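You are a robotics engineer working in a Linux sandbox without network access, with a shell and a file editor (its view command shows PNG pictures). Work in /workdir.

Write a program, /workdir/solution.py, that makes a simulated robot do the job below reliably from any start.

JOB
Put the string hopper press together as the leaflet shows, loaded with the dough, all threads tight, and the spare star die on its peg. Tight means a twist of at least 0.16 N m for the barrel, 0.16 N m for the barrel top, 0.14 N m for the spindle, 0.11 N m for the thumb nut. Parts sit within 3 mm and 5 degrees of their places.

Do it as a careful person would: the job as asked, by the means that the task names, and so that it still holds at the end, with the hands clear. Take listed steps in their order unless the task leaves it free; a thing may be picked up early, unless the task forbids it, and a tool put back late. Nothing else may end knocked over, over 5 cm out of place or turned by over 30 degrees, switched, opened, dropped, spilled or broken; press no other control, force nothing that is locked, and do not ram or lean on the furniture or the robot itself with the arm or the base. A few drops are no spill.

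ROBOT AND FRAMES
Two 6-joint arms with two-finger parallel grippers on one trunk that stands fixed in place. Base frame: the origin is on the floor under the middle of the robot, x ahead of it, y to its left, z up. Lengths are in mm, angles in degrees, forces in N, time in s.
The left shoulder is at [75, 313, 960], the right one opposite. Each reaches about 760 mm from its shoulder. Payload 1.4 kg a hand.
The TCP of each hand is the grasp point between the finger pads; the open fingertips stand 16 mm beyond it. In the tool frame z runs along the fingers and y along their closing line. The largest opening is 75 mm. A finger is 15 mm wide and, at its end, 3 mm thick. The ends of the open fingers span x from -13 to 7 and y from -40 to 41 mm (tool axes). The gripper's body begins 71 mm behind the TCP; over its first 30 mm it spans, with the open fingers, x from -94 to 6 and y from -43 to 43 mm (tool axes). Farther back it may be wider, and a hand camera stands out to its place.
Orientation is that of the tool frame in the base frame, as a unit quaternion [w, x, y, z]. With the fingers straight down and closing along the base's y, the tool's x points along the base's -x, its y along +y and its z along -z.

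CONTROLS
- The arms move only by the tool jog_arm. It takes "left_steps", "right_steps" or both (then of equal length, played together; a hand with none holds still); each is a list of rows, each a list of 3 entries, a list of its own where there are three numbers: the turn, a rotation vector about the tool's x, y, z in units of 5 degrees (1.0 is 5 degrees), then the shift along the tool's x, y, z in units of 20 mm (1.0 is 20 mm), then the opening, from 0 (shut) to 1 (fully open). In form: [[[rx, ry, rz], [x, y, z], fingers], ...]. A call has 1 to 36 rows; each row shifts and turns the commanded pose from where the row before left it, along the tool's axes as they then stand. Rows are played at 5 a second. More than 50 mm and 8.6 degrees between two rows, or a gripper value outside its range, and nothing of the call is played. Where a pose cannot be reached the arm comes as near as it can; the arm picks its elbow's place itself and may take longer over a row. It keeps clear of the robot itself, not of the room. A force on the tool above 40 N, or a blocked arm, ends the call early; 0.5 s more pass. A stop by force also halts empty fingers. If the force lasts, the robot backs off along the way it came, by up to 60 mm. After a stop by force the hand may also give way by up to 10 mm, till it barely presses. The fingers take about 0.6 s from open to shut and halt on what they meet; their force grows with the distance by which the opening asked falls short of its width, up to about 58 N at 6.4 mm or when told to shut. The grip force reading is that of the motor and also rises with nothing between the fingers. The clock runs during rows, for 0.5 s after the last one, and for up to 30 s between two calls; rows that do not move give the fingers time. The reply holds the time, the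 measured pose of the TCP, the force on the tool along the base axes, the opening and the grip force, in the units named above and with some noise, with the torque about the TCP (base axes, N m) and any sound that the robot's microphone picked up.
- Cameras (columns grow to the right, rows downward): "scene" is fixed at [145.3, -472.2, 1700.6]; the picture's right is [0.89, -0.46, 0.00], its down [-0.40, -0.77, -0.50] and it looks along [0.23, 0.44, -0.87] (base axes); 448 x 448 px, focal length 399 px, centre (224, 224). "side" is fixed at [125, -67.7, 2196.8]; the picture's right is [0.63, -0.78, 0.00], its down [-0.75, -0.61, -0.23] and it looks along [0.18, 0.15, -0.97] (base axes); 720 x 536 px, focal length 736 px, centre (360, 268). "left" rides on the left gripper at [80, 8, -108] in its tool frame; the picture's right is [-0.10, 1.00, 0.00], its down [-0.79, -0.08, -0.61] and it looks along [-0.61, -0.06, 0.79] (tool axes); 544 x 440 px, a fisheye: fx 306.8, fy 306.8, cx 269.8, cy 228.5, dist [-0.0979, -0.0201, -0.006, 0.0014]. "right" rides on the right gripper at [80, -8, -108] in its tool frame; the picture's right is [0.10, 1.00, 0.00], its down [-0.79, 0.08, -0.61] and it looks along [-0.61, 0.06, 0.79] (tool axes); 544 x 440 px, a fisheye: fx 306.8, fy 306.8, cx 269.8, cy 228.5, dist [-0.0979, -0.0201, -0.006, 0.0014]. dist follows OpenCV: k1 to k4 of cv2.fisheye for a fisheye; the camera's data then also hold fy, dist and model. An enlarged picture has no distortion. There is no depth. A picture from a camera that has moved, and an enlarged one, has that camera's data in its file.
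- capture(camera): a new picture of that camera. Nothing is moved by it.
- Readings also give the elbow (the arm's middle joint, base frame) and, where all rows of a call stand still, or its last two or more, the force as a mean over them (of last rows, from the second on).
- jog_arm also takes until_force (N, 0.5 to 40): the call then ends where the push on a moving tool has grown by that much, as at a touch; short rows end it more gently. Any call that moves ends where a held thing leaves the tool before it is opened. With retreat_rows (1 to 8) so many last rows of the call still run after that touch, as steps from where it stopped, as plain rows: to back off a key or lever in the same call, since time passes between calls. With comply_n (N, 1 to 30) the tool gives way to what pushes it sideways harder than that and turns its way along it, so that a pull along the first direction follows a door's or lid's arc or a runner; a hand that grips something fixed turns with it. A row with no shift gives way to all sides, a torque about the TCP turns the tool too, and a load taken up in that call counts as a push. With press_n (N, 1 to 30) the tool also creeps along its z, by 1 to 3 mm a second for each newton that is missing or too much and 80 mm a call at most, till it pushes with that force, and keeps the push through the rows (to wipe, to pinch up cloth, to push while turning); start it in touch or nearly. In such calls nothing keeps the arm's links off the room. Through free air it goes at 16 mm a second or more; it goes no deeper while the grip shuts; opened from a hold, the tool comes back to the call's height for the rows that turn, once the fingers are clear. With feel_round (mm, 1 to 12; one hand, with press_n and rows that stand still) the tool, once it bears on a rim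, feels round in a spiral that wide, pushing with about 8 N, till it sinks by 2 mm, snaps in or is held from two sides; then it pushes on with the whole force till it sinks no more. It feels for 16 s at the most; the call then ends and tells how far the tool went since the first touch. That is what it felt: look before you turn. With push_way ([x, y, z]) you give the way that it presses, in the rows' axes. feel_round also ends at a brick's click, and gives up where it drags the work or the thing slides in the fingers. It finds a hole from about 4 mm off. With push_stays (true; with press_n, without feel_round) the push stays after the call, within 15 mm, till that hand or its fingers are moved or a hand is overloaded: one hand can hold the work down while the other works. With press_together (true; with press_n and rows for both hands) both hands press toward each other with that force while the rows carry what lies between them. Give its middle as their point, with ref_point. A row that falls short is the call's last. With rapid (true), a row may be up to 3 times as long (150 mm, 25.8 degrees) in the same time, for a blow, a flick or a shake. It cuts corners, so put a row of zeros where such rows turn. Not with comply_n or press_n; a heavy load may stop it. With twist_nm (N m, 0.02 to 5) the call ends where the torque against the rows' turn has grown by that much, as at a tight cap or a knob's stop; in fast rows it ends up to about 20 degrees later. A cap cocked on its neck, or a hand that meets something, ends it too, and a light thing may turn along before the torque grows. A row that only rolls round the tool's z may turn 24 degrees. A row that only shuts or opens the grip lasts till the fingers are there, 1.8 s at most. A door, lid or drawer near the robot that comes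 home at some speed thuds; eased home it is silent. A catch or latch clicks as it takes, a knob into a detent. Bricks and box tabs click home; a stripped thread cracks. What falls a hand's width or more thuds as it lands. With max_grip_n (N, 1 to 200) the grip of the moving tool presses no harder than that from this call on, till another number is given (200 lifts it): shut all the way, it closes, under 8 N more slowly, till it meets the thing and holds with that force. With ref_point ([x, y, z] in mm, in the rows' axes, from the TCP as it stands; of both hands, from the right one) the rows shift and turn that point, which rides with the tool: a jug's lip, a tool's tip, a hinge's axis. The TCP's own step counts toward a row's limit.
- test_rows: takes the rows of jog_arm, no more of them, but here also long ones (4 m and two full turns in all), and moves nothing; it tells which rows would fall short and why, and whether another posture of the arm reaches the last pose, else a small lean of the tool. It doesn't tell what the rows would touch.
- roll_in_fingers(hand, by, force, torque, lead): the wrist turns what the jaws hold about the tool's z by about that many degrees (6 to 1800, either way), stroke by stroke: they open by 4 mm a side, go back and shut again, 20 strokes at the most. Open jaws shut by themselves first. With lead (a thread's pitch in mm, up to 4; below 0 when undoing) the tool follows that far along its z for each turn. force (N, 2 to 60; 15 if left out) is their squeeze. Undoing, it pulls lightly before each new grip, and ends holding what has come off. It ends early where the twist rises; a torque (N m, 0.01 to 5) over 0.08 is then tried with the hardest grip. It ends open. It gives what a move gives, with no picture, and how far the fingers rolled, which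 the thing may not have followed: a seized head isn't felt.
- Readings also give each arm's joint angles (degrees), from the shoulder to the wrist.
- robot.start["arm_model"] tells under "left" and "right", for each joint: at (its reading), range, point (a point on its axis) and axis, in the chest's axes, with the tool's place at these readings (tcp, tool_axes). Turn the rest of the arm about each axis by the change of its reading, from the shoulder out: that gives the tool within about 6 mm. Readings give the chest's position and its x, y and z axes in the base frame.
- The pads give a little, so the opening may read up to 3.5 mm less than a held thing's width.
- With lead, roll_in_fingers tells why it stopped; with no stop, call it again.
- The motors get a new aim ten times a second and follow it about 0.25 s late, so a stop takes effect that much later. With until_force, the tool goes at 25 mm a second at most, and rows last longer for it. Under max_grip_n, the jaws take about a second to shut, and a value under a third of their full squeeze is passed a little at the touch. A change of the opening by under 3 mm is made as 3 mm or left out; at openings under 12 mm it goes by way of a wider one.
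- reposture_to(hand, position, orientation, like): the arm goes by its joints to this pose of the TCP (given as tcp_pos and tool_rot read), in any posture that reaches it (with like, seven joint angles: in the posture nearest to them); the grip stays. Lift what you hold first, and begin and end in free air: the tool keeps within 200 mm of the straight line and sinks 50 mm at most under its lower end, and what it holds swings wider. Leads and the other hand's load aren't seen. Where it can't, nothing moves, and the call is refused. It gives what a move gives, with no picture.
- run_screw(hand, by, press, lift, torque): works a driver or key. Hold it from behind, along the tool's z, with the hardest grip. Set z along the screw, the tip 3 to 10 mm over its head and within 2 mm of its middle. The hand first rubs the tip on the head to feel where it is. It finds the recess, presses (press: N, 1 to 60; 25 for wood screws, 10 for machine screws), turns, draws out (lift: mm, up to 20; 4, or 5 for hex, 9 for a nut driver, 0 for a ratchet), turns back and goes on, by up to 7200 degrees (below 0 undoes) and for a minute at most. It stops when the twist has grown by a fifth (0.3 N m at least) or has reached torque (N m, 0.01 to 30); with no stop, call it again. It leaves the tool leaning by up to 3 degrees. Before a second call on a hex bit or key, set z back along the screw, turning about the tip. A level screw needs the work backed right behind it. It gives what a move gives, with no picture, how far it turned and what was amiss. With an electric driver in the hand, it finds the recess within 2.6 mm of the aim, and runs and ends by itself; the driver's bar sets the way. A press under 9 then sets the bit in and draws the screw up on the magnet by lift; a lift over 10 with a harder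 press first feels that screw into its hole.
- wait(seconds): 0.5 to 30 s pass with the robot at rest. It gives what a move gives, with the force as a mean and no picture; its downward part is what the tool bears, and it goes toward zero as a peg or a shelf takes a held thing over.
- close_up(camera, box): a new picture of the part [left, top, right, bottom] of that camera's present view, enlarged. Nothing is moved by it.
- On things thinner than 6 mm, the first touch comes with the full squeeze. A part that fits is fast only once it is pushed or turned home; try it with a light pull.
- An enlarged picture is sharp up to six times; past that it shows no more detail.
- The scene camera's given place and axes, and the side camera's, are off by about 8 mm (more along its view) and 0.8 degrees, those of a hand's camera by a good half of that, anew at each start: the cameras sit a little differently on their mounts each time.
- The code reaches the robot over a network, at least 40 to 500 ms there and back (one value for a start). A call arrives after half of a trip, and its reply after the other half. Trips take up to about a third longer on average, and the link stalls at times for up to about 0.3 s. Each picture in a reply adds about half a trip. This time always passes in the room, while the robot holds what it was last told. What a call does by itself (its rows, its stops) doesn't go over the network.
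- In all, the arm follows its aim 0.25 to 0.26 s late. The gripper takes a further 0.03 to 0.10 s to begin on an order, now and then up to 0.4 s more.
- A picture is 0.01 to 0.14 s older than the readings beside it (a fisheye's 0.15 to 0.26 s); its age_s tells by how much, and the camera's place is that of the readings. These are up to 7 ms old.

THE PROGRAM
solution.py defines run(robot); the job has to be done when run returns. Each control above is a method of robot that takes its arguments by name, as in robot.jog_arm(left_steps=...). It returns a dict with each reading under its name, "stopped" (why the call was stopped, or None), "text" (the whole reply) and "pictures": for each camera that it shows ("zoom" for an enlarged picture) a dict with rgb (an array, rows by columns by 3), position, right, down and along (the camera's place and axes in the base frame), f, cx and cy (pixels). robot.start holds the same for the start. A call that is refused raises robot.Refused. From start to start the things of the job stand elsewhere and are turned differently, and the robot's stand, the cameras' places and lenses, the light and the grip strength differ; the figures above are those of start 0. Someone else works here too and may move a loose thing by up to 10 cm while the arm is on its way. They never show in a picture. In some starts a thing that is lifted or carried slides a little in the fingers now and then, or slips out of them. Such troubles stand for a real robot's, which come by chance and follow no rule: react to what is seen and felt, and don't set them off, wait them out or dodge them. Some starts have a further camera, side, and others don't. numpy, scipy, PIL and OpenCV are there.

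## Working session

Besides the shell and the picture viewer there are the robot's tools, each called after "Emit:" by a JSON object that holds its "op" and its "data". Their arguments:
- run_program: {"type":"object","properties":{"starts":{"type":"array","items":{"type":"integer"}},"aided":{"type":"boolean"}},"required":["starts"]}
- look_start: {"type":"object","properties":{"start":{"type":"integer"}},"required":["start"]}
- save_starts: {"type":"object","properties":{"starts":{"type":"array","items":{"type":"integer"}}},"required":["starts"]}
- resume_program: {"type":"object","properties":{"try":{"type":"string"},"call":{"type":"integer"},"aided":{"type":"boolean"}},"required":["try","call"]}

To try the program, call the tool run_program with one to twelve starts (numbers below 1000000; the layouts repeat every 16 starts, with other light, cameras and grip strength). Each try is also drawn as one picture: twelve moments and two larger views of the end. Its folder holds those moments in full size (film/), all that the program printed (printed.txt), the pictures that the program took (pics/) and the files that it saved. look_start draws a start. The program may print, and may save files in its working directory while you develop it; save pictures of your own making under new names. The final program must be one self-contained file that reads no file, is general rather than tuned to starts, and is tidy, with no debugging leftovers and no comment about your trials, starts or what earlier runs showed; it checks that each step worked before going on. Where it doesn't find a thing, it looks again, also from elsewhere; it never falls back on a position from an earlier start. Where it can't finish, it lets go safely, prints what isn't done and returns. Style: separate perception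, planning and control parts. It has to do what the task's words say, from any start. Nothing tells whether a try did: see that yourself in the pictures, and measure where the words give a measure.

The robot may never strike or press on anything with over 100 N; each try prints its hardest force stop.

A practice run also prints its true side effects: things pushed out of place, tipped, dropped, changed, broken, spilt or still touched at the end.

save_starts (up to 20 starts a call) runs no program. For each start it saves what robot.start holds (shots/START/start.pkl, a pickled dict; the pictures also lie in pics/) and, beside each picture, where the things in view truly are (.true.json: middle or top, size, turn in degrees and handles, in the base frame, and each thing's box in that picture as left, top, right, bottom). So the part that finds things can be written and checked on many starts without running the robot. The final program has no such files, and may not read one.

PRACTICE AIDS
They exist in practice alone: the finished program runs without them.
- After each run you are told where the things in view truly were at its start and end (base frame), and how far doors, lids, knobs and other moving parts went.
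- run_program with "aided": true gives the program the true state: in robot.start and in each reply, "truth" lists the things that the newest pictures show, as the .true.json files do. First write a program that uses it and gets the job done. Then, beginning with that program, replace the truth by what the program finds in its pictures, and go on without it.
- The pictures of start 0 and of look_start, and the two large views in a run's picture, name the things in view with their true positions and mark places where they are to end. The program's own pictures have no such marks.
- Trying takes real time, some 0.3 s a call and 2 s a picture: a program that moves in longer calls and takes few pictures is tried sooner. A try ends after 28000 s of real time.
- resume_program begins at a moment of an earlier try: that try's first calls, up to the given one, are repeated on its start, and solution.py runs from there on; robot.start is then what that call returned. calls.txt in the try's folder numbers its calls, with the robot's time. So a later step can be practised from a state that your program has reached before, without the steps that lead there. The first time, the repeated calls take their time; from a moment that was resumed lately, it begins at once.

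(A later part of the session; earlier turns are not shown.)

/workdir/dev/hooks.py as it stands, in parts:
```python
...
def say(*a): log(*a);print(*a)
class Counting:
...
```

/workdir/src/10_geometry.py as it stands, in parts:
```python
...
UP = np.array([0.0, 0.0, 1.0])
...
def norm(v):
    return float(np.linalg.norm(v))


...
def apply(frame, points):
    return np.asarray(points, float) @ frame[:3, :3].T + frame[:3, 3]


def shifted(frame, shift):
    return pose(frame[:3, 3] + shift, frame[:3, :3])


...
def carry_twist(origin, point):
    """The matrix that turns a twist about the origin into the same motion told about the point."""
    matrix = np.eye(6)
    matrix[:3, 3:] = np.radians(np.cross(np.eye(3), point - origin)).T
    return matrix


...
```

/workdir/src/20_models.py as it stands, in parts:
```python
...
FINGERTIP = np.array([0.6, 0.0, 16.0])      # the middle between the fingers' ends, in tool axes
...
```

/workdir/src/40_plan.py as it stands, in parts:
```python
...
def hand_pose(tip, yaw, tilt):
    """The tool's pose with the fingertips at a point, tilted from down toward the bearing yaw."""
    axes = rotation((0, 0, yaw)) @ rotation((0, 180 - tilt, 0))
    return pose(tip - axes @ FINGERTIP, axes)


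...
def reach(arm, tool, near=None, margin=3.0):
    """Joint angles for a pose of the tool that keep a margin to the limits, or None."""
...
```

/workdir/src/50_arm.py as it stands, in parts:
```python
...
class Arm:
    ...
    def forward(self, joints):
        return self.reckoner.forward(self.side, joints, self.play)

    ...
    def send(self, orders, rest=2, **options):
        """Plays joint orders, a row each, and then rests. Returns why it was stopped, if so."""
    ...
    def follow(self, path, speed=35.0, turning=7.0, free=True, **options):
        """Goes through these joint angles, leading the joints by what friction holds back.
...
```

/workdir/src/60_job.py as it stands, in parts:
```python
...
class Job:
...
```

```bash
cd /workdir; cat src/50_arm.py src/60_job.py dev/hooks.py dev/x2.py dev/x3.py dev/build.sh
```

```text
# ======================================================================
# Control: one arm with its hand and camera
# ======================================================================

ROW_SHIFT, ROW_TURN, MOST_ROWS = 48.0, 8.4, 36
# The joints trail their orders by a constant part, and by friction against their motion.
USUAL_BIAS = np.array([0.0, 0.2, -0.2, 0.0, 0.0, 0.0])
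USUAL_FRICTION = np.array([0.3, 0.85, 0.7, 0.55, 0.5, 0.45])
SHOULDER, WRIST = 1, [3, 4]


def tool_reading(reply, side):
    w, x, y, z = reply[f"{side}_tool_rot"]
    return pose(reply[f"{side}_tcp_pos"], Rotation.from_quat((x, y, z, w)).as_matrix())


class Arm:
    """Drives an arm by joint angles as they read, and knows where that puts its hand."""

    def __init__(self, robot, side, reckoner):
        self.robot, self.side, self.reckoner = robot, side, reckoner
        self.chain = reckoner.chains[side]
        self.lens = robot.start["pictures"][side]
        self.mount = inverse(tool_reading(robot.start, side)) @ camera_pose(self.lens)
        self.joints = self.read_joints(robot.start)
        self.order = self.joints.copy()
        self.gap = self.asked_gap = min(robot.start[f"{side}_finger_gap"], FULL_GAP)
        self.bias, self.friction = USUAL_BIAS.copy(), USUAL_FRICTION.copy()
        self.play = np.zeros(6)
        self.held, self.hold = None, None       # the part in the hand, and its pose in tool axes

    # Where the hand is

    def read_joints(self, reply):
        rough = np.array(reply[f"{self.side}_joint angles"], float)[self.chain.used]
        fine = solve_joints(self.chain.forward, tool_reading(reply, self.side), rough)
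        return rough if fine is None else fine

    def forward(self, joints):
        return self.reckoner.forward(self.side, joints, self.play)

    @property
    def tool(self):
        return self.forward(self.joints)[0]

    @property
    def foot(self):
        return self.chain.points[0]

    def load(self):
        """The held part where it is now."""
        return Group(self.held.shapes, self.tool @ self.hold)

    # Its camera

    def place_view(self, view):
        view.pose = self.tool @ self.mount
        view.screens = [Group(hand_shapes(self.gap), self.tool)]
        if self.held:
            view.screens.append(self.load())
        return view

    def look(self, points=None):
        """The camera's whole picture, or an enlarged one that shows these points."""
        if points is not None:
            lens = View(self.lens, self.tool @ self.mount)
            pixels = np.clip(lens.project(points), 0, (lens.width, lens.height))
            half = max(np.ptp(pixels, axis=0).max() / 2, 45)
            middle = (pixels.min(0) + pixels.max(0)) / 2
            if half < 150 and norm(middle - lens.centre) + half < 270:
                corners = np.clip([middle - half, middle + half], 0, (lens.width, lens.height))
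                reply = self.robot.close_up(camera=self.side, box=[int(c) for c in corners.ravel()])
                return self.place_view(View(reply["pictures"]["zoom"]))
        return self.place_view(View(self.robot.capture(camera=self.side)["pictures"][self.side]))

    # Its motions

    def rows_for(self, orders):
        rows, last, now = [], self.order, self.chain.forward(self.order)[0]
        for order in orders:
            step = difference(self.chain.forward(order)[0], now)
            count = 1 + int(max(norm(step[:3]) / ROW_SHIFT, norm(step[3:]) / ROW_TURN))
            for between in np.linspace(last, order, count + 1)[1:]:
                then = self.chain.forward(between)[0]
                step, now = inverse(now) @ then, then
                rows.append((between, [(rotation_vector(step) / 5).tolist(),
                                       (step[:3, 3] / 20).tolist(), self.asked_gap / FULL_GAP]))
            last = order
        return rows

    def send(self, orders, rest=2, **options):
        """Plays joint orders, a row each, and then rests. Returns why it was stopped, if so."""
        rows = self.rows_for([*orders, *[orders[-1]] * rest])
        while rows:
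            batch, rows = rows[:MOST_ROWS], rows[MOST_ROWS:]
            reply = self.robot.jog_arm(**{f"{self.side}_steps": [row for _, row in batch]}, **options)
            self.order = batch[-1][0]
            self.note(reply)
            if reply["stopped"]:
                self.order = self.joints + self.bias
                return reply["stopped"]
        return None

    def note(self, reply):
        before, self.joints = self.joints, self.read_joints(reply)
        self.gap = reply[f"{self.side}_finger_gap"]
        moved = self.joints - before
        pull = np.tanh((self.order - self.joints - self.bias) / 0.15)
        self.play += (pull - self.play) * ramp(np.abs(moved), 0.1, 0.4)
        self.reckoner.note_motion(self.side, np.abs(moved).max())

    def follow(self, path, speed=35.0, turning=7.0, free=True, **options):
        """Goes through these joint angles, leading the joints by what friction holds back.

        speed and turning are the most for one row. In free air it learns that friction anew.
        """
        path = np.array([self.joints, *path])
        tools = [self.chain.forward(joints)[0] for joints in path]
        steps = np.array([difference(b, a) for a, b in zip(tools, tools[1:])])
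        lengths = np.maximum(np.linalg.norm(steps[:, :3], axis=1) / speed,
                             np.linalg.norm(steps[:, 3:], axis=1) / turning) + 1e-6
        ends = np.r_[0, np.cumsum(lengths)]
        count = int(ends[-1]) + 3
        pace = np.minimum(np.minimum(np.arange(count) + 1, count - np.arange(count)), 3)
        marks = np.cumsum(pace) / pace.sum() * ends[-1]
        legs = np.diff(path, axis=0)[np.clip(np.searchsorted(ends, marks) - 1, 0, len(steps) - 1)]
        ways = np.tanh(legs / 0.4)
        stations = np.array([np.interp(marks, ends, column) for column in path.T]).T
        stopped = self.send(stations + self.bias + self.friction * ways, **options)
        if free and not stopped:
            miss = np.clip(path[-1] - self.joints, -0.6, 0.6) * (np.abs(legs[-1]) > 1.2)
            self.bias += 0.12 * miss
            self.friction = np.clip(self.friction + 0.15 * miss * ways[-1], 0.1, 1.5)
        return stopped

    def relax(self):
        """Takes the strain off the joints, so that they stay where they are."""
        self.send([self.joints + self.bias], rest=0)

    def miss(self, goal, tip):
        """The twist that brings a point of the hand (tool axes) to where the tool's goal puts it."""
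        tool = self.tool
        return carry_twist(tool[:3, 3], apply(tool, tip)) @ difference(goal, tool)

    def settle(self, goal, tip, across=0.5, height=1.5, lean=1.5, rounds=9):
        """Brings a point of the hand to its goal in small steps; the last ones by the wrist alone."""
        strained = True
        for _ in range(rounds):
            miss = self.miss(goal, tip)
            tool, rates = self.forward(self.joints)[:2]
            rates = carry_twist(tool[:3, 3], apply(tool, tip)) @ rates
            change = np.zeros(6)
            if abs(miss[2]) > height or norm(miss[:2]) > 5 + across or norm(miss[3:]) > lean:
                change, strained = np.linalg.solve(rates, miss), True
                order = self.order + 0.7 * change
            elif norm(miss[:2]) > across:
                change[WRIST] = np.linalg.solve(rates[:2, WRIST], miss[:2])
                order = self.order + 0.9 * change
                if strained:
                    order[:3], strained = (self.joints + self.bias)[:3], False
            else:
                return True
            slack = (order - self.joints - self.bias) * np.sign(change)
            order += np.sign(change) * np.maximum(0.6 * self.friction - slack, 0) * (abs(change) > 0.1)
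            self.send([order], rest=1)
        return False

    def sinking(self, tip):
        """How a point of the hand moves for a millimetre's descent by the shoulder alone, and
        the degrees which that takes."""
        tool, rates = self.forward(self.joints)[:2]
        way = (carry_twist(tool[:3, 3], apply(tool, tip)) @ rates)[:3, SHOULDER]
        return way / -way[2], 1 / -way[2]

    def sink(self, depth):
        """Lowers the hand by the shoulder alone: the other joints stick, so it stays in line."""
        turn = depth * self.sinking(FINGERTIP)[1]
        first, last = self.order.copy(), self.order.copy()
        first[:3] = (self.joints + self.bias)[:3]
        last[:3] = first[:3]
        last[SHOULDER] += turn + np.sign(turn) * self.friction[SHOULDER]
        return self.send(np.linspace(first, last, 2 + int(norm(last - first) / 0.25)))

    def set_gap(self, gap, squeeze=None):
        self.asked_gap = float(np.clip(gap, 0, FULL_GAP))
        self.send([self.order], **({"max_grip_n": squeeze} if squeeze else {}))


# ======================================================================
# Control: the job
# ======================================================================

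# Looks at the stand from which an arm learns its errors: distance, turn, tilt and roll.
LESSONS = ((290, 0, 10, 0), (250, 55, 5, 0), (330, 25, 30, 12), (250, -55, 5, 0),
           (330, -25, 30, -12), (220, 0, 20, 0))
# Places to look for parts from: ahead, aside of the stand's first place, and the hand's turn.
SURVEY_SPOTS = ((470, 265, 0), (470, 200, 25), (520, 320, -25), (380, 265, 0), (400, 60, 0))


class Job:
    def __init__(self, robot):
        self.robot = robot
        chest = pose(robot.start["chest position"])
        reckoner = Reckoner({side: Chain(robot.start["arm_model"][side], chest) for side in SIDES})
        self.arms = {side: Arm(robot, side, reckoner) for side in SIDES}
        self.world = World(reckoner)

    # Getting about

    def travel(self, arm, joints):
        """Takes the arm through free air to a posture."""
        if joints is None:
            raise Trouble("a pose is out of reach")
        self.check(arm.follow(free_path(self.world, arm, joints)))

    def slide(self, arm, goal, speed=12.0, **options):
        """Takes the hand straight to a pose."""
        self.check(arm.follow(straight_path(arm, goal), speed, **options))

    @staticmethod
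    def check(stopped):
        if stopped:
            raise Trouble(f"a move was stopped: {stopped}")

    def park(self, arm):
        yaw = 25 * np.sign(arm.foot[1])
        tip = arm.foot * (1, 1, 0) + 270 * heading(yaw) + UP * (self.world.table + 230)
        self.travel(arm, reach(arm, hand_pose(tip, yaw, 10)))

    # Getting to know the table

    def spot_stand(self):
        """Finds the stand roughly, in the pictures at hand or else from new places."""
        world, pictures = self.world, self.robot.start["pictures"]
        views = [arm.place_view(View(pictures[side])) for side, arm in self.arms.items()]
        views += [View(picture) for name, picture in pictures.items() if name not in SIDES]
        if world.find_stand(views, doubt=15):
            return
        for arm in self.arms.values():
            self.travel(arm, vantage(world, arm, np.array([480, 0, world.table]), 400))
            found = world.find_stand([arm.look()], doubt=15)
            self.park(arm)
            if found:
                return
        raise Trouble("the stand is not to be seen")

    def see_press(self, arm, points=None, slide=4.0):
        """Looks at the press and corrects the hand's pose by it, searching for it if need be."""
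        world = self.world
        view = arm.look(points)
        if arm.held and not fit_hold(arm, view):
            raise Trouble(f"the {arm.held.name} is not to be seen in the hand")
        if world.fix_hand(arm, view, slide):
            return view
        world.reckoner.doubt_stand(8, 4)
        if world.fix_hand(arm, view, 15, 20):
            return view
        view = arm.look() if view.dist is None else view
        if world.find_stand([view], doubt=15) and world.fix_hand(arm, view, 15, 20):
            return view
        raise Trouble("the stand is not to be seen")

    def learn_arm(self, arm):
        """Looks at the stand from several sides, which shows the arm's and the camera's errors."""
        world, mounted, learnt = self.world, False, 0
        arm.asked_gap = FULL_GAP
        for distance, *stance in LESSONS:
            joints = vantage(world, arm, apply(world.stand, (PLATE[0], 0, 30)), distance, *stance)
            if joints is None:
                continue
            self.travel(arm, joints)
            if not mounted:
                fingers = np.vstack([finger_cut(i, FULL_GAP, side) for i in (0, 1) for side in (-1, 1)])
                mounted = fit_camera_mount(arm, arm.look(apply(arm.tool, 1.2 * fingers)))
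            if mounted and not learnt:
                world.find_stand([arm.look()], doubt=20)
            if mounted:
                self.see_press(arm, np.vstack(world.press().hulls()), slide=20 if learnt < 3 else 8)
                learnt += 1
        if learnt < 3:
            raise Trouble(f"the {arm.side} arm could not be measured")

    def survey(self, arm, kinds):
        """Looks over the table from one place after another till these parts are found."""
        world, missing, side = self.world, list(kinds), np.sign(arm.foot[1])
        for x, y, turn in SURVEY_SPOTS:
            point = np.array([x, self.middle + side * y, world.table])
            joints = vantage(world, arm, point, 370, side * turn, tilt=5, below=24)
            if joints is not None:
                self.travel(arm, joints)
                view = arm.look()
                world.map_bare_table(view)
                missing = [kind for kind in missing if kind not in world.find_parts(view, missing)]
            if not missing:
                break
        return missing

    def prepare(self):
        world = self.world
        self.spot_stand()
        self.middle = world.stand[1, 3]
        for arm in self.arms.values():
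            self.park(arm)
        for arm in self.arms.values():
            self.learn_arm(arm)
            self.travel(arm, vantage(world, arm, world.stand[:3, 3] - (110, 0, 0), 370, 0, 0, 0, 20))
            world.map_bare_table(arm.look())
            self.survey(arm, [kind for kind in PARTS if HANDS[kind] == arm.side])
            self.park(arm)

    def draw_stand_near(self):
        """Slides the stand toward the robot, where both hands can work on it from above."""
        world, shift = self.world, plan_drag(self.world, self.arms)
        if shift is None:
            return
        target = world.stand[:3, 3] + shift
        arm = min(self.arms.values(), key=lambda arm: norm(arm.foot - world.stand[:3, 3]))
        tip = apply(world.stand, UP * STAND.grip)
        cost, yaw, tilt = min((*best_yaw(world, arm, tip, any_yaws(arm, tip), tilt, FULL_GAP, 35),
                               tilt) for tilt in TILTS[2:])
        arm.asked_gap = FULL_GAP
        self.travel(arm, reach(arm, hand_pose(tip + UP * 30, yaw, tilt)))
        self.see_press(arm, around(tip, 70))
        goal = hand_pose(apply(world.stand, UP * (STAND.grip + 1)), yaw, tilt)
        self.slide(arm, goal)
        arm.settle(goal, FINGERTIP, across=1.5, height=1.5)
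        arm.set_gap(0, STAND.squeeze)
        grasp = inverse(arm.tool) @ world.stand
        for _ in range(2):
            shift = (target - (arm.tool @ grasp)[:3, 3]) * (1, 1, 0)
            if norm(shift) > 8:
                goal = shifted(goal, shift)
                self.slide(arm, goal, free=False)
        arm.relax()
        world.reckoner.put_stand(arm.tool @ grasp)
        arm.set_gap(FULL_GAP)
        self.slide(arm, shifted(arm.tool, UP * 40))
        self.see_press(arm, around(apply(world.stand, UP * 40), 90), slide=8)

    # Taking a part

    def see_part(self, arm, kind, slide=10.0):
        points = np.vstack(Group(kind.shapes, self.world.loose[kind]).hulls())
        view = arm.look(np.vstack([points + slide + 3, points - slide - 3]))
        return self.world.fix_part(view, kind, slide)

    def take(self, arm, kind):
        """Picks a part up. Returns the bearing at which the hand is to bring it to its seat."""
        world = self.world
        tilt, yaw, seat_yaw = plan_grasp(world, arm, kind, world.stand @ pose(kind.seat))

        def grasp(above=0.0):
            return hand_pose(apply(world.loose[kind], UP * (kind.grip + above)), yaw, tilt)

        arm.asked_gap = open_gap(kind)
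        self.travel(arm, reach(arm, grasp(hover_height(kind))))
        if not self.see_part(arm, kind):
            raise Trouble(f"the {kind.name} is not where it was")
        arm.settle(grasp(hover_height(kind)), FINGERTIP, across=3, height=8, lean=3)
        self.slide(arm, grasp(1.0))
        for _ in range(3):
            arm.settle(grasp(), FINGERTIP, across=1.0, height=1.0)
            if not self.see_part(arm, kind, slide=3):
                raise Trouble(f"the {kind.name} is not where it was")
            miss = arm.miss(grasp(), FINGERTIP)
            if norm(miss[:2]) < 1.8 and abs(miss[2]) < 1.3:
                break
        arm.set_gap(0, kind.squeeze)
        if abs(arm.gap - kind.width + 1) > 3.5:
            raise Trouble(f"the fingers did not close on the {kind.name}")
        arm.held, arm.hold = kind, inverse(arm.tool) @ world.loose.pop(kind)
        arm.hold[1, 3] -= apply(arm.hold, UP * kind.grip)[1]
        self.slide(arm, shifted(arm.tool, UP * (35 if kind.holder else 18)), free=False)
        return seat_yaw

    # Bringing it to its seat

    def mouth(self, kind):
        """Where the part's underside first meets the press."""
        return apply(self.world.stand, kind.seat + UP * kind.depth)

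    def line_up(self, arm, yaw, above=4.0, within=0.6):
        """Holds the part just over its mouth, as the camera sees the two."""
        kind, foot = arm.held, arm.hold[:3, 3]
        self.travel(arm, reach(arm, carrying_pose(arm, self.mouth(kind) + UP * RISE, yaw)))
        self.see_press(arm, around(self.mouth(kind), 75))

        def goal(height):
            point = self.mouth(kind) - arm.sinking(arm.hold[:3, 3])[0] * height
            return carrying_pose(arm, point, yaw)

        self.slide(arm, goal(above + 1))
        for _ in range(5):
            arm.settle(goal(above), arm.hold[:3, 3], across=1.5, height=1.8, lean=1.2, rounds=4)
            height = (arm.load().position - self.mouth(kind))[2]
            arm.settle(goal(height), arm.hold[:3, 3], across=0.6 * within, height=3, lean=2.5, rounds=5)
            self.see_press(arm, around(self.mouth(kind), 50), slide=0)
            height = (arm.load().position - self.mouth(kind))[2]
            if norm(arm.miss(goal(height), arm.hold[:3, 3])[:2]) < within:
                break
        return height

    def let_go(self, arm, rise=30.0):
        kind = arm.held
        arm.relax()
        arm.set_gap(kind.width + 8)
        arm.held = None
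        self.slide(arm, shifted(arm.tool, UP * rise))


HANDS = {kind: "left" if kind in (STAR_DIE, BRASS_DIE, DOUGH, TOP) else "right" for kind in PARTS}


# ---------------- dev hooks (never part of the final program)
import pickle,time,os,traceback
np.set_printoptions(precision=2,suppress=True,linewidth=170)
LOG=open('dev.log','w',buffering=1);CALLS=[0];PIC=[0];T0=time.time();LAST={};SAVE_RAW=False
def log(*a): print('[%d]'%CALLS[0],*a,file=LOG)
def say(*a): log(*a);print(*a)
class Counting:
    def __init__(s,robot): s._r=robot;s.start=robot.start;s.Refused=robot.Refused
    def __getattr__(s,n):
        f=getattr(s._r,n)
        def g(**k):
            r=f(**k);CALLS[0]+=1;LAST[n]=r
            for t in r.get('truth',[]) if isinstance(r.get('truth'),list) else []: LAST['T'+t['name']]=t
            extra=[l for l in r['text'].split('\n') if not l.startswith(('clock','left_','right_','chest','left joints','right joints','truth'))]
            if n not in('capture','close_up') and (r.get('stopped') or extra): log('TEXT',n,r.get('stopped'),extra)
            return r
        return g
def overlay(view,bodies):
    im=view.rgb[...,::-1].copy()
    for b in bodies:
        o=Outline(view,b,[x for x in [*view.screens,*bodies] if x is not b])
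        if len(o)<1: continue
        _,px,n=o.place();way,w=o.offsets(3)
        for p,a,b in zip(px,way,w):
            cv2.circle(im,tuple(np.round(p*16).astype(int)),12,(255,255,0) if b>0 and abs(a)<1.5 else (255,0,255),-1,cv2.LINE_AA,4)
    return im[::-1,::-1].copy()
_fit=fit_edges
def fit_edges(view,expected,spread,obstacles=(),slide=0.0,reach=8.0):
    r=_fit(view,expected,spread,obstacles,slide,reach)
    import sys
    who=sys._getframe(1).f_code.co_name
    if who!='search':
        if not hasattr(view,'n'): view.n=CALLS[0];view.drawn=[]
        view.drawn=[d for d in view.drawn if d[0]!=who]+[(who,Group(expected.shapes,r.pose))]
        sc=view.screens;view.screens=sc[:1];im=overlay(view,[d[1] for d in view.drawn]);view.screens=sc
        cv2.imwrite('v%04d.jpg'%view.n,im,[1,92])
        log('fit',who,'sup %.2f'%r.support,'d',difference(r.pose,expected.pose),'sd',np.diag(r.covariance)**.5)
    return r
_note=Arm.note
def note(s,reply):
    _note(s,reply);import sys
    f=sys._getframe(2);who=f.f_code.co_name+'<'+f.f_back.f_code.co_name
    log(s.side[0],who,'t%.0f'%reply['clock'],'tip',apply(s.tool,FINGERTIP).round(1),'lag',s.order-s.joints,'gap',s.gap,'f',np.array(reply.get(s.side+'_mean force',reply[s.side+'_contact_force'])).round(1),'m',reply[s.side+'_moment'])
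Arm.note=note
KINDS={k.name:k for k in (STAND,*PARTS)}
ARMKEYS=('mount','joints','order','gap','asked_gap','bias','friction','play','hold','lens')
def dump(job,name):
    w=job.world;r=w.reckoner
    d=dict(calls=CALLS[0],rk=(r.errors,r.covariance,r.stand),fitted={k.name:v for k,v in w.fitted.items()},loose={k.name:v for k,v in w.loose.items()},bare=w.bare,
      arms={h:({k:getattr(a,k) for k in ARMKEYS},a.held and a.held.name) for h,a in job.arms.items()},start={k:v for k,v in job.robot.start.items() if k!='truth'})
    pickle.dump(d,open(name+'.pkl','wb'));say('CHECKPOINT',name,CALLS[0],'real %.0fs'%(time.time()-T0))
def restore(robot,path):
    d=pickle.load(open(path,'rb'));robot=Counting(robot);robot.start=d['start'];job=Job(robot);w=job.world;r=w.reckoner;CALLS[0]=d['calls']
    r.errors,r.covariance,r.stand=d['rk'];w.fitted={KINDS[k]:v for k,v in d['fitted'].items()};w.loose={KINDS[k]:v for k,v in d['loose'].items()};w.bare=d['bare']
    for h,(a,held) in d['arms'].items():
        for k,v in a.items(): setattr(job.arms[h],k,v)
        job.arms[h].held=held and KINDS[held]
    return job
TRUE={'stand':'press stand','dough':'dough roll'}
def true(kind):
    t=LAST.get('T'+TRUE.get(kind.name,kind.name));return t and (t['centre'],t['foot_top_z'],t['yaw'],t['tilt'])
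def guarded(f):
    def run(robot):
        try: f(robot)
        except Exception: say(*[f"{f.name}:{f.lineno}" for f in traceback.extract_tb(__import__("sys").exc_info()[2])],traceback.format_exc().splitlines()[-1][:200])
    return run
def rel(job,kind):
    t=true(kind);s=true(STAND)
    ring=np.array(s[0][:2])+25*heading(s[2])[:2];seat=ring+kind.seat[0]*heading(s[2])[:2]
    say('TRUE',kind.name,'off',np.array(t[0][:2])-seat,'z',np.array(t[1])-720,'yaw',wrap(t[2]-s[2]),'tilt',t[3])
@guarded
def run(robot):
    job=Job(Counting(robot));job.prepare();w=job.world
    say('missing',[k.name for k in PARTS if k not in w.loose],'drag',plan_drag(w,job.arms),w.stand[:3,3]);cv2.imwrite('bare.png',w.bare[::-1,::-1]*np.uint8(255))
    job.draw_stand_near();say('stand',w.stand[:3,3],yaw_of(w.stand),true(STAND))
    job.park(job.arms['right']);dump(job,'prep')
    a=job.arms['left']
    for k in (STAR_DIE,BRASS_DIE):
        yaw=job.take(a,k);h=job.line_up(a,yaw);say(k.name,'h',h,'hold',a.hold[:3,3],lean_of(a.load().pose),'off',a.load().position-job.mouth(k))
        a.sink(h+k.depth+3 if k is STAR_DIE else h+2);job.see_press(a,around(job.mouth(k),50));say('off',a.load().position-job.mouth(k),lean_of(a.load().pose))
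        job.let_go(a);w.fitted[k]=pose(k.seat);job.see_press(a,around(job.mouth(k),50));rel(job,k)
    job.park(a);dump(job,'dies')
@guarded
def run(robot):
    job=restore(robot,'/workdir/runs/014_start0/prep.pkl');w=job.world
    a=job.arms['left']
    for k in (STAR_DIE,BRASS_DIE):
        yaw=job.take(a,k);h=job.line_up(a,yaw);say(k.name,'h',h,'hold',a.hold[:3,3],lean_of(a.load().pose),'off',a.load().position-job.mouth(k))
        a.sink(h+k.depth+3 if k is STAR_DIE else h+2);job.see_press(a,around(job.mouth(k),50));say('off',a.load().position-job.mouth(k),lean_of(a.load().pose))
        job.let_go(a);w.fitted[k]=pose(k.seat);job.see_press(a,around(job.mouth(k),50));rel(job,k)
    job.park(a);dump(job,'dies')
#!/bin/bash
cd /workdir; cat src/*.py dev/hooks.py "$1" > solution.py; python3 -m py_compile solution.py
```

```bash
cd /workdir; ls runs | tail -30; ls runs/004_start0 | head -30; ls runs/015_start0 | head -80; ls /tmp/*.png /tmp/*.jpg 2>/dev/null | head -50; ls dev/*.png dev/*.jpg 2>/dev/null
```

```text
002_start0
003_start0
004_start0
005_start0
006_start0
006_start2
007_start2
008_start2
009_start2
010_start0
010_start2
011_start0
012_start0
013_start0
013_start11
014_start0
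014_start11
015_start0
016_start4
calls.txt
film
film.png
log.pkl
pics
printed.txt
solution.py
calls.txt
dev.log
dies.pkl
film
film.png
pics
printed.txt
solution.py
v0047.jpg
v0055.jpg
v0059.jpg
v0063.jpg
v0069.jpg
v0071.jpg
v0075.jpg
v0077.jpg
v0082.jpg
v0086.jpg
v0094.jpg
v0096.jpg
v0100.jpg
dev/leaf.png
dev/m.png
dev/m2.png
dev/m_scene.png
dev/m_side.png
```

View /workdir/start0/pics/000_side.png

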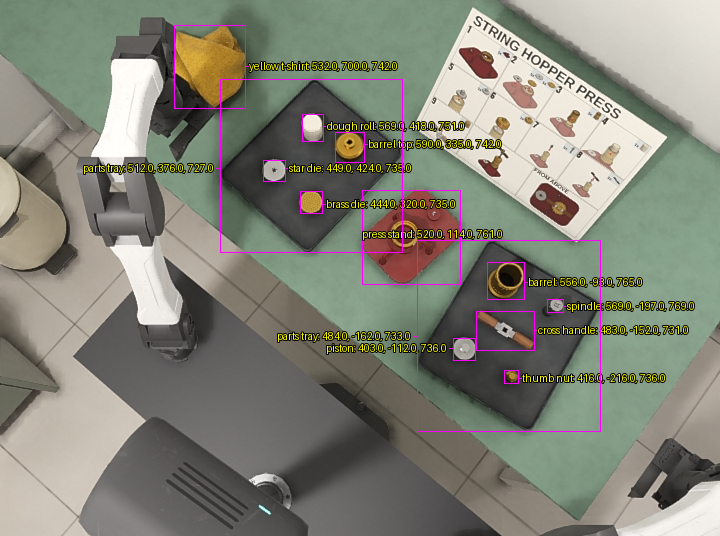

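View /workdir/dev/leaf.png

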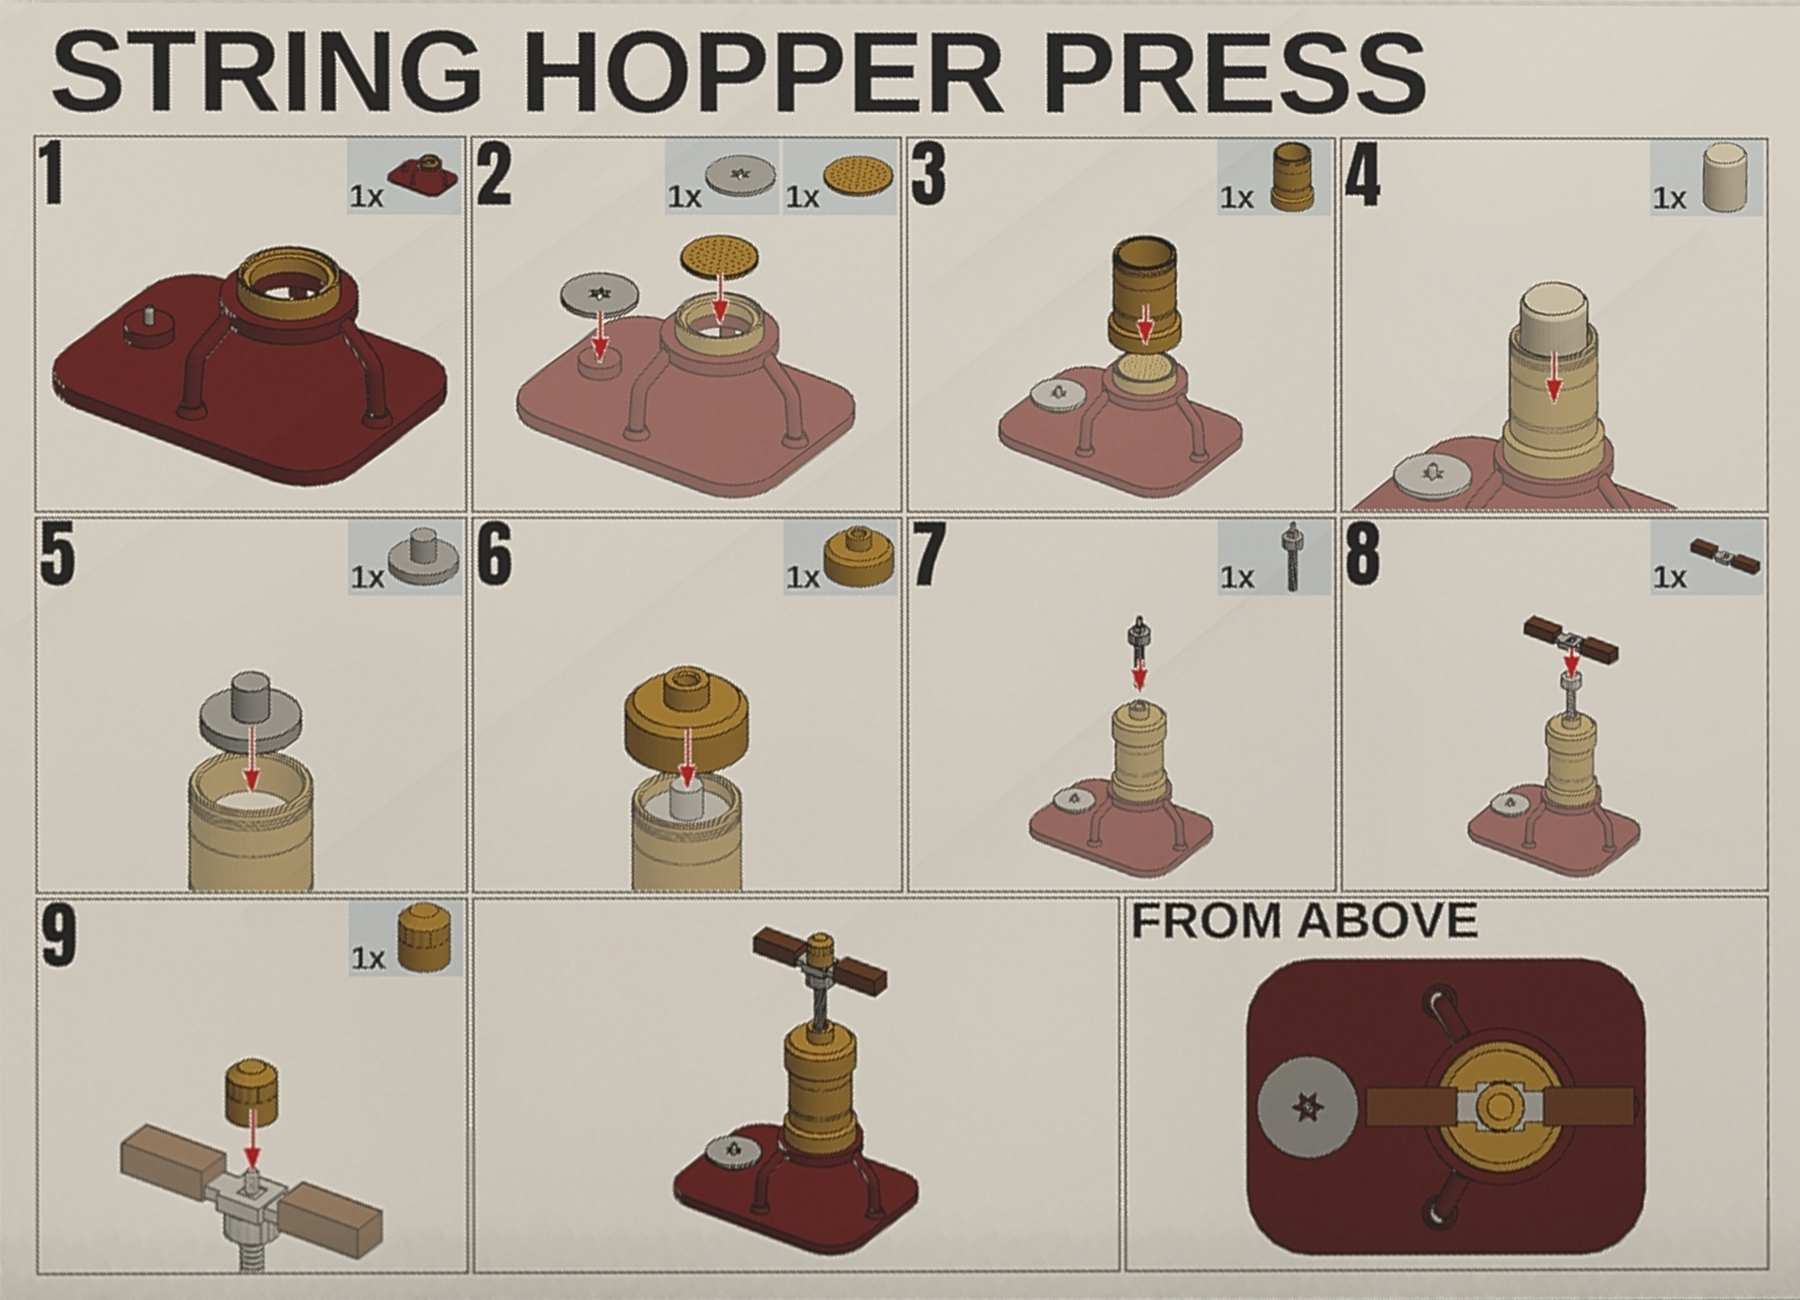

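View /workdir/runs/015_start0/v0094.jpg

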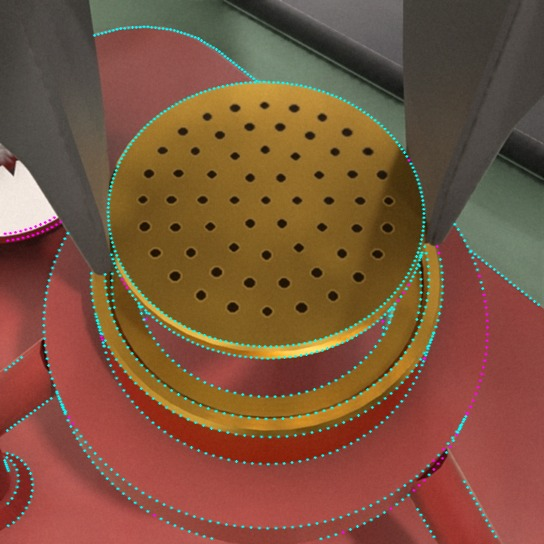

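```bash
cd /workdir; cut -c1-230 runs/015_start0/dev.log | tail -75; cat runs/015_start0/printed.txt
```

```text
[46] l follow<travel t95 tip [443.2 421.5 760.5] lag [-0.28  0.96  0.39 -0.59 -0.37 -0.35] gap 68.8 f [0.9 0.2 2.5] m [0.01, 0.06, 0.02]
[47] fit fix_part sup 0.97 d [-3.44  2.17 -1.75  0.32 -0.04  0.  ] sd [0.09 0.03 0.13 0.14 0.14 0.01]
[48] l settle<take t96 tip [442.  422.3 760.6] lag [-0.19  0.05  0.02 -0.01  0.35 -0.46] gap 68.8 f [-1.3 -0.3  0.2] m [-0.04, -0.06, -0.04]
[49] l settle<take t97 tip [439.4 425.8 761.7] lag [-0.1   0.12  0.17 -0.34  0.64 -0.37] gap 68.8 f [-5.1 -1.6  0.7] m [-0.02, -0.05, 0.03]
[50] l follow<slide t99 tip [439.  425.4 730.3] lag [-0.41  0.59  0.74 -0.98 -0.51 -0.6 ] gap 68.8 f [-0.4 -0.8  2.4] m [0.0, 0.07, 0.08]
[51] l settle<take t100 tip [442.3 425.7 730.7] lag [-0.17  0.    0.13 -0.58  0.12 -0.55] gap 68.8 f [-1.1 -0.1  0.3] m [-0.04, 0.04, 0.01]
[52] l settle<take t102 tip [441.  426.1 730.8] lag [-0.09  0.02  0.13 -0.07  0.62 -0.24] gap 68.8 f [-0.7  0.3  0.2] m [-0.04, -0.01, 0.04]
[53] l settle<take t103 tip [438.6 425.8 730.8] lag [-0.11  0.01  0.14 -0.32  0.69 -0.22] gap 68.8 f [-3.7 -1.  -0.1] m [-0.02, -0.11, 0.07]
[54] l settle<take t104 tip [438.5 426.3 730.8] lag [-0.12  0.03  0.11 -0.48  0.6  -0.33] gap 68.8 f [-3.2 -1.7 -0.4] m [-0.01, -0.04, 0.01]
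[55] fit fix_part sup 0.99 d [-0.03 -0.09  0.25  0.42 -0.13  0.  ] sd [0.06 0.02 0.07 0.07 0.07 0.01]
[56] l set_gap<take t107 tip [438.6 426.6 730.8] lag [-0.19  0.03  0.11 -0.43  0.37 -0.26] gap 45.4 f [-0.   0.  -0.1] m [-0.08, 0.08, 0.02]
[57] l follow<slide t109 tip [436.4 425.  745.6] lag [-0.08 -1.2  -0.39  0.27  0.08 -0.01] gap 45.4 f [-0.7  0.  -3.8] m [0.03, -0.06, -0.04]
[58] l follow<travel t113 tip [448.1  58.1 756.6] lag [-0.    0.44  0.5  -1.05  0.42 -0.55] gap 45.4 f [-4.2  2.6  2. ] m [-0.01, 0.03, 0.06]
[59] fit fit_hold sup 0.99 d [ 0.08 -0.05  0.03  0.38 -0.76 -0.01] sd [0.23 0.18 0.32 0.29 0.31 2.  ]
[59] fit fix_hand sup 0.99 d [-1.29 -0.98  0.03 -0.18 -0.08 -0.18] sd [0.14 0.18 0.23 0.09 0.09 0.12]
[60] l follow<slide t115 tip [453.3  55.2 749. ] lag [-0.    0.44  0.04 -0.97 -0.23 -0.52] gap 45.4 f [-6.8  4.   1.6] m [0.05, 0.05, 0.06]
[61] l settle<line_up t116 tip [452.9  54.7 749.2] lag [-0.   -0.09  0.18 -0.02 -0.05 -0.22] gap 45.4 f [-4.4  2.6  0.3] m [-0.05, -0.03, 0.03]
[62] l settle<line_up t117 tip [451.9  55.9 749.5] lag [ 0.05  0.02  0.04  0.17  0.32 -0.26] gap 45.4 f [-1.7  0.1  0.4] m [0.02, -0.04, 0.03]
[63] fit fit_hold sup 1.00 d [ 0.02  0.    0.01  0.05 -0.03 -0.  ] sd [0.11 0.09 0.16 0.14 0.15 2.  ]
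[63] fit fix_hand sup 1.00 d [ 0.43  0.73  0.2   0.09 -0.14  0.07] sd [0.17 0.19 0.4  0.09 0.11 0.09]
[64] l settle<line_up t118 tip [451.8  56.  749.4] lag [ 0.03 -0.03  0.07  0.18  0.6  -0.05] gap 45.4 f [ 3.1 -1.7  0.4] m [-0.06, -0.02, 0.04]
[65] l settle<line_up t120 tip [452.   56.5 749.3] lag [ 0.06 -0.05  0.07  0.26  0.75 -0.12] gap 45.4 f [ 3.  -1.9  0. ] m [-0.04, 0.05, 0.02]
[66] l settle<line_up t121 tip [449.1  58.2 749.5] lag [ 0.03 -0.02  0.02 -0.38  0.78 -0.16] gap 45.4 f [-4.8  2.7 -0.3] m [-0.1, -0.01, 0.04]
[67] l settle<line_up t122 tip [450.9  57.7 749.7] lag [ 0.07 -0.04  0.13 -0.72  0.83 -0.1 ] gap 45.4 f [-0.8  1.8 -0.6] m [-0.05, 0.08, 0.0]
[68] l settle<line_up t123 tip [452.1  56.3 749.9] lag [-0.04 -0.08  0.26 -0.72  0.69 -0.09] gap 45.4 f [ 2.7 -1.1 -1. ] m [-0.01, 0.15, -0.02]
[69] fit fit_hold sup 0.99 d [-0.   -0.04 -0.07  0.02  0.04 -0.  ] sd [0.11 0.09 0.16 0.14 0.15 2.  ]
[69] fit fix_hand sup 0.99 d [ 0.15 -0.42  0.41 -0.01 -0.03 -0.04] sd [0.16 0.18 0.4  0.09 0.12 0.09]
[69] star die h 4.727917741248916 hold [-0.46  0.03 13.72] [ 0.4  0.3 -0. ] off [ 1.98 -1.38  4.73]
[70] l sink<run t127 tip [449.8  59.  734.5] lag [ 0.07  0.8   0.57 -0.36  0.67 -0.07] gap 45.4 f [ 1.2 -0.7  1.2] m [-0.01, 0.06, 0.02]
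[71] fit fit_hold sup 0.99 d [-0.06  0.07  0.09 -0.1  -0.3  -0.  ] sd [0.12 0.1  0.18 0.17 0.17 2.  ]
[71] fit fix_hand sup 0.95 d [-0.46  0.74 -0.53  0.08  0.03 -0.08] sd [0.28 0.26 0.46 0.1  0.12 0.1 ]
[71] off [-0.08  0.17 -9.57] [ 0.9   1.05 -0.  ]
[72] l relax<let_go t128 tip [449.9  58.  736.8] lag [ 0.    0.03  0.2  -0.55  0.23  0.04] gap 45.4 f [-6.5  4.  -0.5] m [-0.01, -0.03, -0.02]
[73] l set_gap<let_go t130 tip [451.   57.9 736.8] lag [ 0.04  0.05  0.19 -0.33  0.18  0.08] gap 55.4 f [-3.4  2.  -0.1] m [-0.02, 0.01, 0.02]
[74] l follow<slide t132 tip [451.4  57.5 767.3] lag [ 0.01 -1.45  0.98 -0.84  0.1   0.06] gap 55.4 f [ 4.5 -2.7 -2.2] m [0.03, -0.01, 0.01]
[75] fit fix_hand sup 0.85 d [-0.27 -0.46  0.85 -0.09 -0.02  0.13] sd [0.1  0.22 0.28 0.11 0.12 0.14]
[75] TRUE star die off [-1.09  0.12] z [20. 23.] yaw 39.0 tilt 0
[76] l follow<travel t136 tip [440.4 318.8 762.6] lag [-0.23  0.81  1.01 -0.88 -0.09  0.47] gap 69.5 f [ 0.5 -0.4  3. ] m [0.08, 0.04, -0.01]
[77] fit fix_part sup 0.82 d [-2.25  1.93  1.06  0.08 -0.1  -0.  ] sd [0.1  0.03 0.2  0.23 0.23 0.01]
[78] l settle<take t137 tip [439.5 318.7 763.6] lag [-0.15 -0.02  0.26 -0.35  0.48  0.29] gap 69.5 f [-6.9  0.3  1. ] m [-0.08, -0.07, -0.08]
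[79] l settle<take t138 tip [436.3 321.5 764.4] lag [-0.17 -0.03  0.31 -0.27  0.49  0.29] gap 69.5 f [-4.5 -0.4  0.5] m [-0.04, -0.1, -0.02]
[80] l follow<slide t140 tip [436.7 319.6 734.3] lag [-0.55  0.47  1.36 -1.39 -0.48  0.15] gap 69.5 f [ 0.8 -0.6  1.8] m [0.1, 0.06, -0.01]
[81] l settle<take t141 tip [436.  321.6 732.6] lag [-0.48 -0.31  1.18 -1.03 -0.47  0.09] gap 69.5 f [ 3.1 -0.9  0.3] m [0.08, 0.01, -0.04]
[82] fit fix_part sup 0.91 d [-0.34  0.29  0.65  0.12 -0.19  0.  ] sd [0.07 0.02 0.11 0.14 0.13 0.01]
[83] l set_gap<take t145 tip [434.9 321.1 730.9] lag [-0.43 -0.33  0.75 -0.59 -0.24  0.02] gap 45.7 f [ 1.2 -0.3 -0.1] m [0.02, 0.03, -0.04]
[84] l follow<slide t147 tip [434.7 319.8 745. ] lag [-0.17 -1.65  0.33 -0.09  0.06  0.  ] gap 45.7 f [ 0.8 -0.  -3.7] m [-0.04, -0.08, -0.03]
[85] l follow<travel t150 tip [362.5  62.  804.2] lag [ 0.39 -1.37  0.42 -0.3   0.51 -0.12] gap 45.7 f [ 2.  -0.9 -2.1] m [-0.03, 0.05, 0.01]
[86] fit fit_hold sup 0.98 d [ 0.29 -0.23 -0.14 -0.34 -0.39  0.  ] sd [0.16 0.17 0.36 0.43 0.43 2.  ]
[86] fit fix_hand sup 0.96 d [ 0.22 -0.18  0.69 -0.07 -0.02 -0.04] sd [0.06 0.06 0.11 0.05 0.04 0.05]
[87] l follow<slide t152 tip [365.8  56.1 803.3] lag [ 0.31  0.38  0.23 -0.83  0.47 -0.27] gap 45.7 f [-4.6  4.1  0.6] m [0.03, 0.03, 0.06]
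[88] l settle<line_up t153 tip [365.9  54.8 802.4] lag [ 0.17  0.33  0.67 -0.6   0.43 -0.34] gap 45.7 f [-2.9  2.4  1.1] m [-0.04, 0.04, 0.01]
[89] l settle<line_up t154 tip [365.6  56.  803.2] lag [ 0.15  0.16 -0.07  0.19  0.73 -0.23] gap 45.7 f [-4.8  3.4 -1.2] m [-0.05, 0.0, 0.06]
[90] l settle<line_up t156 tip [364.1  58.2 803.2] lag [ 0.12  0.28  0.59 -0.49  0.48 -0.2 ] gap 45.7 f [-4.2  3.9 -0.3] m [-0.09, 0.04, 0.02]
[91] l settle<line_up t156 tip [364.8  56.9 803. ] lag [ 0.01  0.33  0.97 -0.55 -0.17 -0.16] gap 45.7 f [0.5 0.8 1.6] m [0.01, 0.02, 0.04]
[92] l settle<line_up t158 tip [364.5  56.8 803.8] lag [ 0.09 -0.07  0.32 -0.36  0.01 -0.21] gap 45.7 f [-3.   1.3 -0.5] m [0.04, -0.03, 0.03]
[93] l settle<line_up t159 tip [363.7  57.6 805.4] lag [ 0.1  -0.09  0.66 -0.66  0.08 -0.09] gap 45.7 f [-5.4  4.4 -0.7] m [-0.06, -0.03, 0.05]
[94] fit fit_hold sup 0.98 d [-0.12  0.07  0.1   0.18  0.14 -0.  ] sd [0.08 0.09 0.18 0.21 0.23 2.  ]
[94] fit fix_hand sup 0.91 d [-0.9   0.31  0.1   0.02  0.2   0.02] sd [0.08 0.05 0.1  0.03 0.05 0.07]
[94] brass die h 8.811381241768913 hold [ 0.51 -0.03 13.24] [ 0.32  0.04 -0.  ] off [ 2.67 -2.18  8.81]
[95] l sink<run t162 tip [364.6  57.4 799.7] lag [ 0.04  1.23  0.68 -0.69  0.04 -0.08] gap 45.7 f [-2.8  2.2  3.9] m [-0.01, -0.09, -0.01]
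[96] fit fit_hold sup 1.00 d [ 0.01  0.06  0.17  0.03  0.01 -0.  ] sd [0.08 0.08 0.19 0.22 0.23 2.  ]
[96] fit fix_hand sup 0.91 d [ 0.72 -0.18 -0.35 -0.01 -0.04  0.02] sd [0.08 0.05 0.1  0.03 0.05 0.06]
[96] off [ 2.45 -1.98  3.69] [ 0.76  0.56 -0.  ]
[97] l relax<let_go t164 tip [366.6  55.3 803.2] lag [-0.04  0.21  0.67 -0.5  -0.   -0.  ] gap 45.7 f [-1.5  2.6 -0.1] m [-0.02, 0.03, 0.0]
[98] l set_gap<let_go t165 tip [367.   55.3 803.1] lag [ 0.05  0.05  0.94 -0.69  0.14  0.09] gap 54.7 f [-2.4  2.   0.5] m [-0.02, 0.0, 0.03]
[99] l follow<slide t167 tip [369.1  54.3 830.7] lag [ 0.12 -1.52  0.43 -0.03  0.14  0.06] gap 54.7 f [-0.3 -0.2 -3.1] m [-0.02, -0.08, 0.01]
[100] fit fix_hand sup 0.68 d [-0.48  0.74  0.1   0.06  0.22  0.14] sd [0.09 0.05 0.1  0.03 0.06 0.05]
[100] TRUE brass die off [ 5.   -3.44] z [75. 90.] yaw 45.0 tilt 13
[101] l follow<travel t172 tip [304.3 412.3 947.2] lag [-0.6  -1.12  1.07 -0.52  0.2   0.22] gap 54.7 f [5.3 1.5 2. ] m [0.0, 0.02, -0.08]
[101] CHECKPOINT dies 101 real 139s
star die h 4.727917741248916 hold [-0.46  0.03 13.72] [ 0.4  0.3 -0. ] off [ 1.98 -1.38  4.73]
off [-0.08  0.17 -9.57] [ 0.9   1.05 -0.  ]
TRUE star die off [-1.09  0.12] z [20. 23.] yaw 39.0 tilt 0
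brass die h 8.811381241768913 hold [ 0.51 -0.03 13.24] [ 0.32  0.04 -0.  ] off [ 2.67 -2.18  8.81]
off [ 2.45 -1.98  3.69] [ 0.76  0.56 -0.  ]
TRUE brass die off [ 5.   -3.44] z [75. 90.] yaw 45.0 tilt 13
CHECKPOINT dies 101 real 139s
```

```bash
cd /workdir; cat > dev/x5.py <<'E'
@guarded
def run(robot):
    job=Job(Counting(robot));a=job.arms['right'];rng=np.random.default_rng(1)
    a.bias=np.array([0,0,-.1,0,0,0.]);fr=np.array([.27,.6,.45,.4,.35,.35])
    for trial in range(8):
        tip=np.array([330+rng.uniform(0,60),-250+rng.uniform(-50,50),900+rng.uniform(0,80)])
        goal=hand_pose(tip,rng.uniform(-50,50),10);q=reach(a,goal)
        a.follow([q],free=False)
        up=10 if trial%2 else 6
        back=reach(a,shifted(goal,UP*up),q)-q
        M=[1,2,3,4]
        for j in M:
            if abs(back[j])<1.0: back[j]=np.sign(back[j]+1e-9)*1.0
        back[[0,5]]=0
        way=-np.sign(back);corr=np.zeros(6);out=[]
        for it in range(6):
            tool,rates=a.forward(a.joints)[:2]
            rates=carry_twist(tool[:3,3],apply(tool,FINGERTIP))@rates
            miss=a.miss(goal,FINGERTIP);W=np.array([1,1,1,.5,.5,.5])
            ch=np.zeros(6);ch[M]=np.linalg.lstsq(rates[:,M]*W[:,None],miss*W,rcond=None)[0]
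            if it==0: end=a.joints+ch+a.bias+fr*way
            else: end=end+ch
            top=end+back-2*fr*way
            n=3 if trial<4 else 6
            a.send([top,top,*np.linspace(top,end,n+1)[1:]],rest=2)
            out.append(a.miss(goal,FINGERTIP)[:3])
        out=np.array(out);j0=a.joints.copy();a.send([a.order],rest=10)
        say(trial,'lat',np.linalg.norm(out[:,:2],axis=1),'z',out[:,2],'creep',a.miss(goal,FINGERTIP)[:3]-out[-1],'lag',(a.order-a.joints)[M])
E
dev/build.sh dev/x5.py
```

```text
(no output)
```

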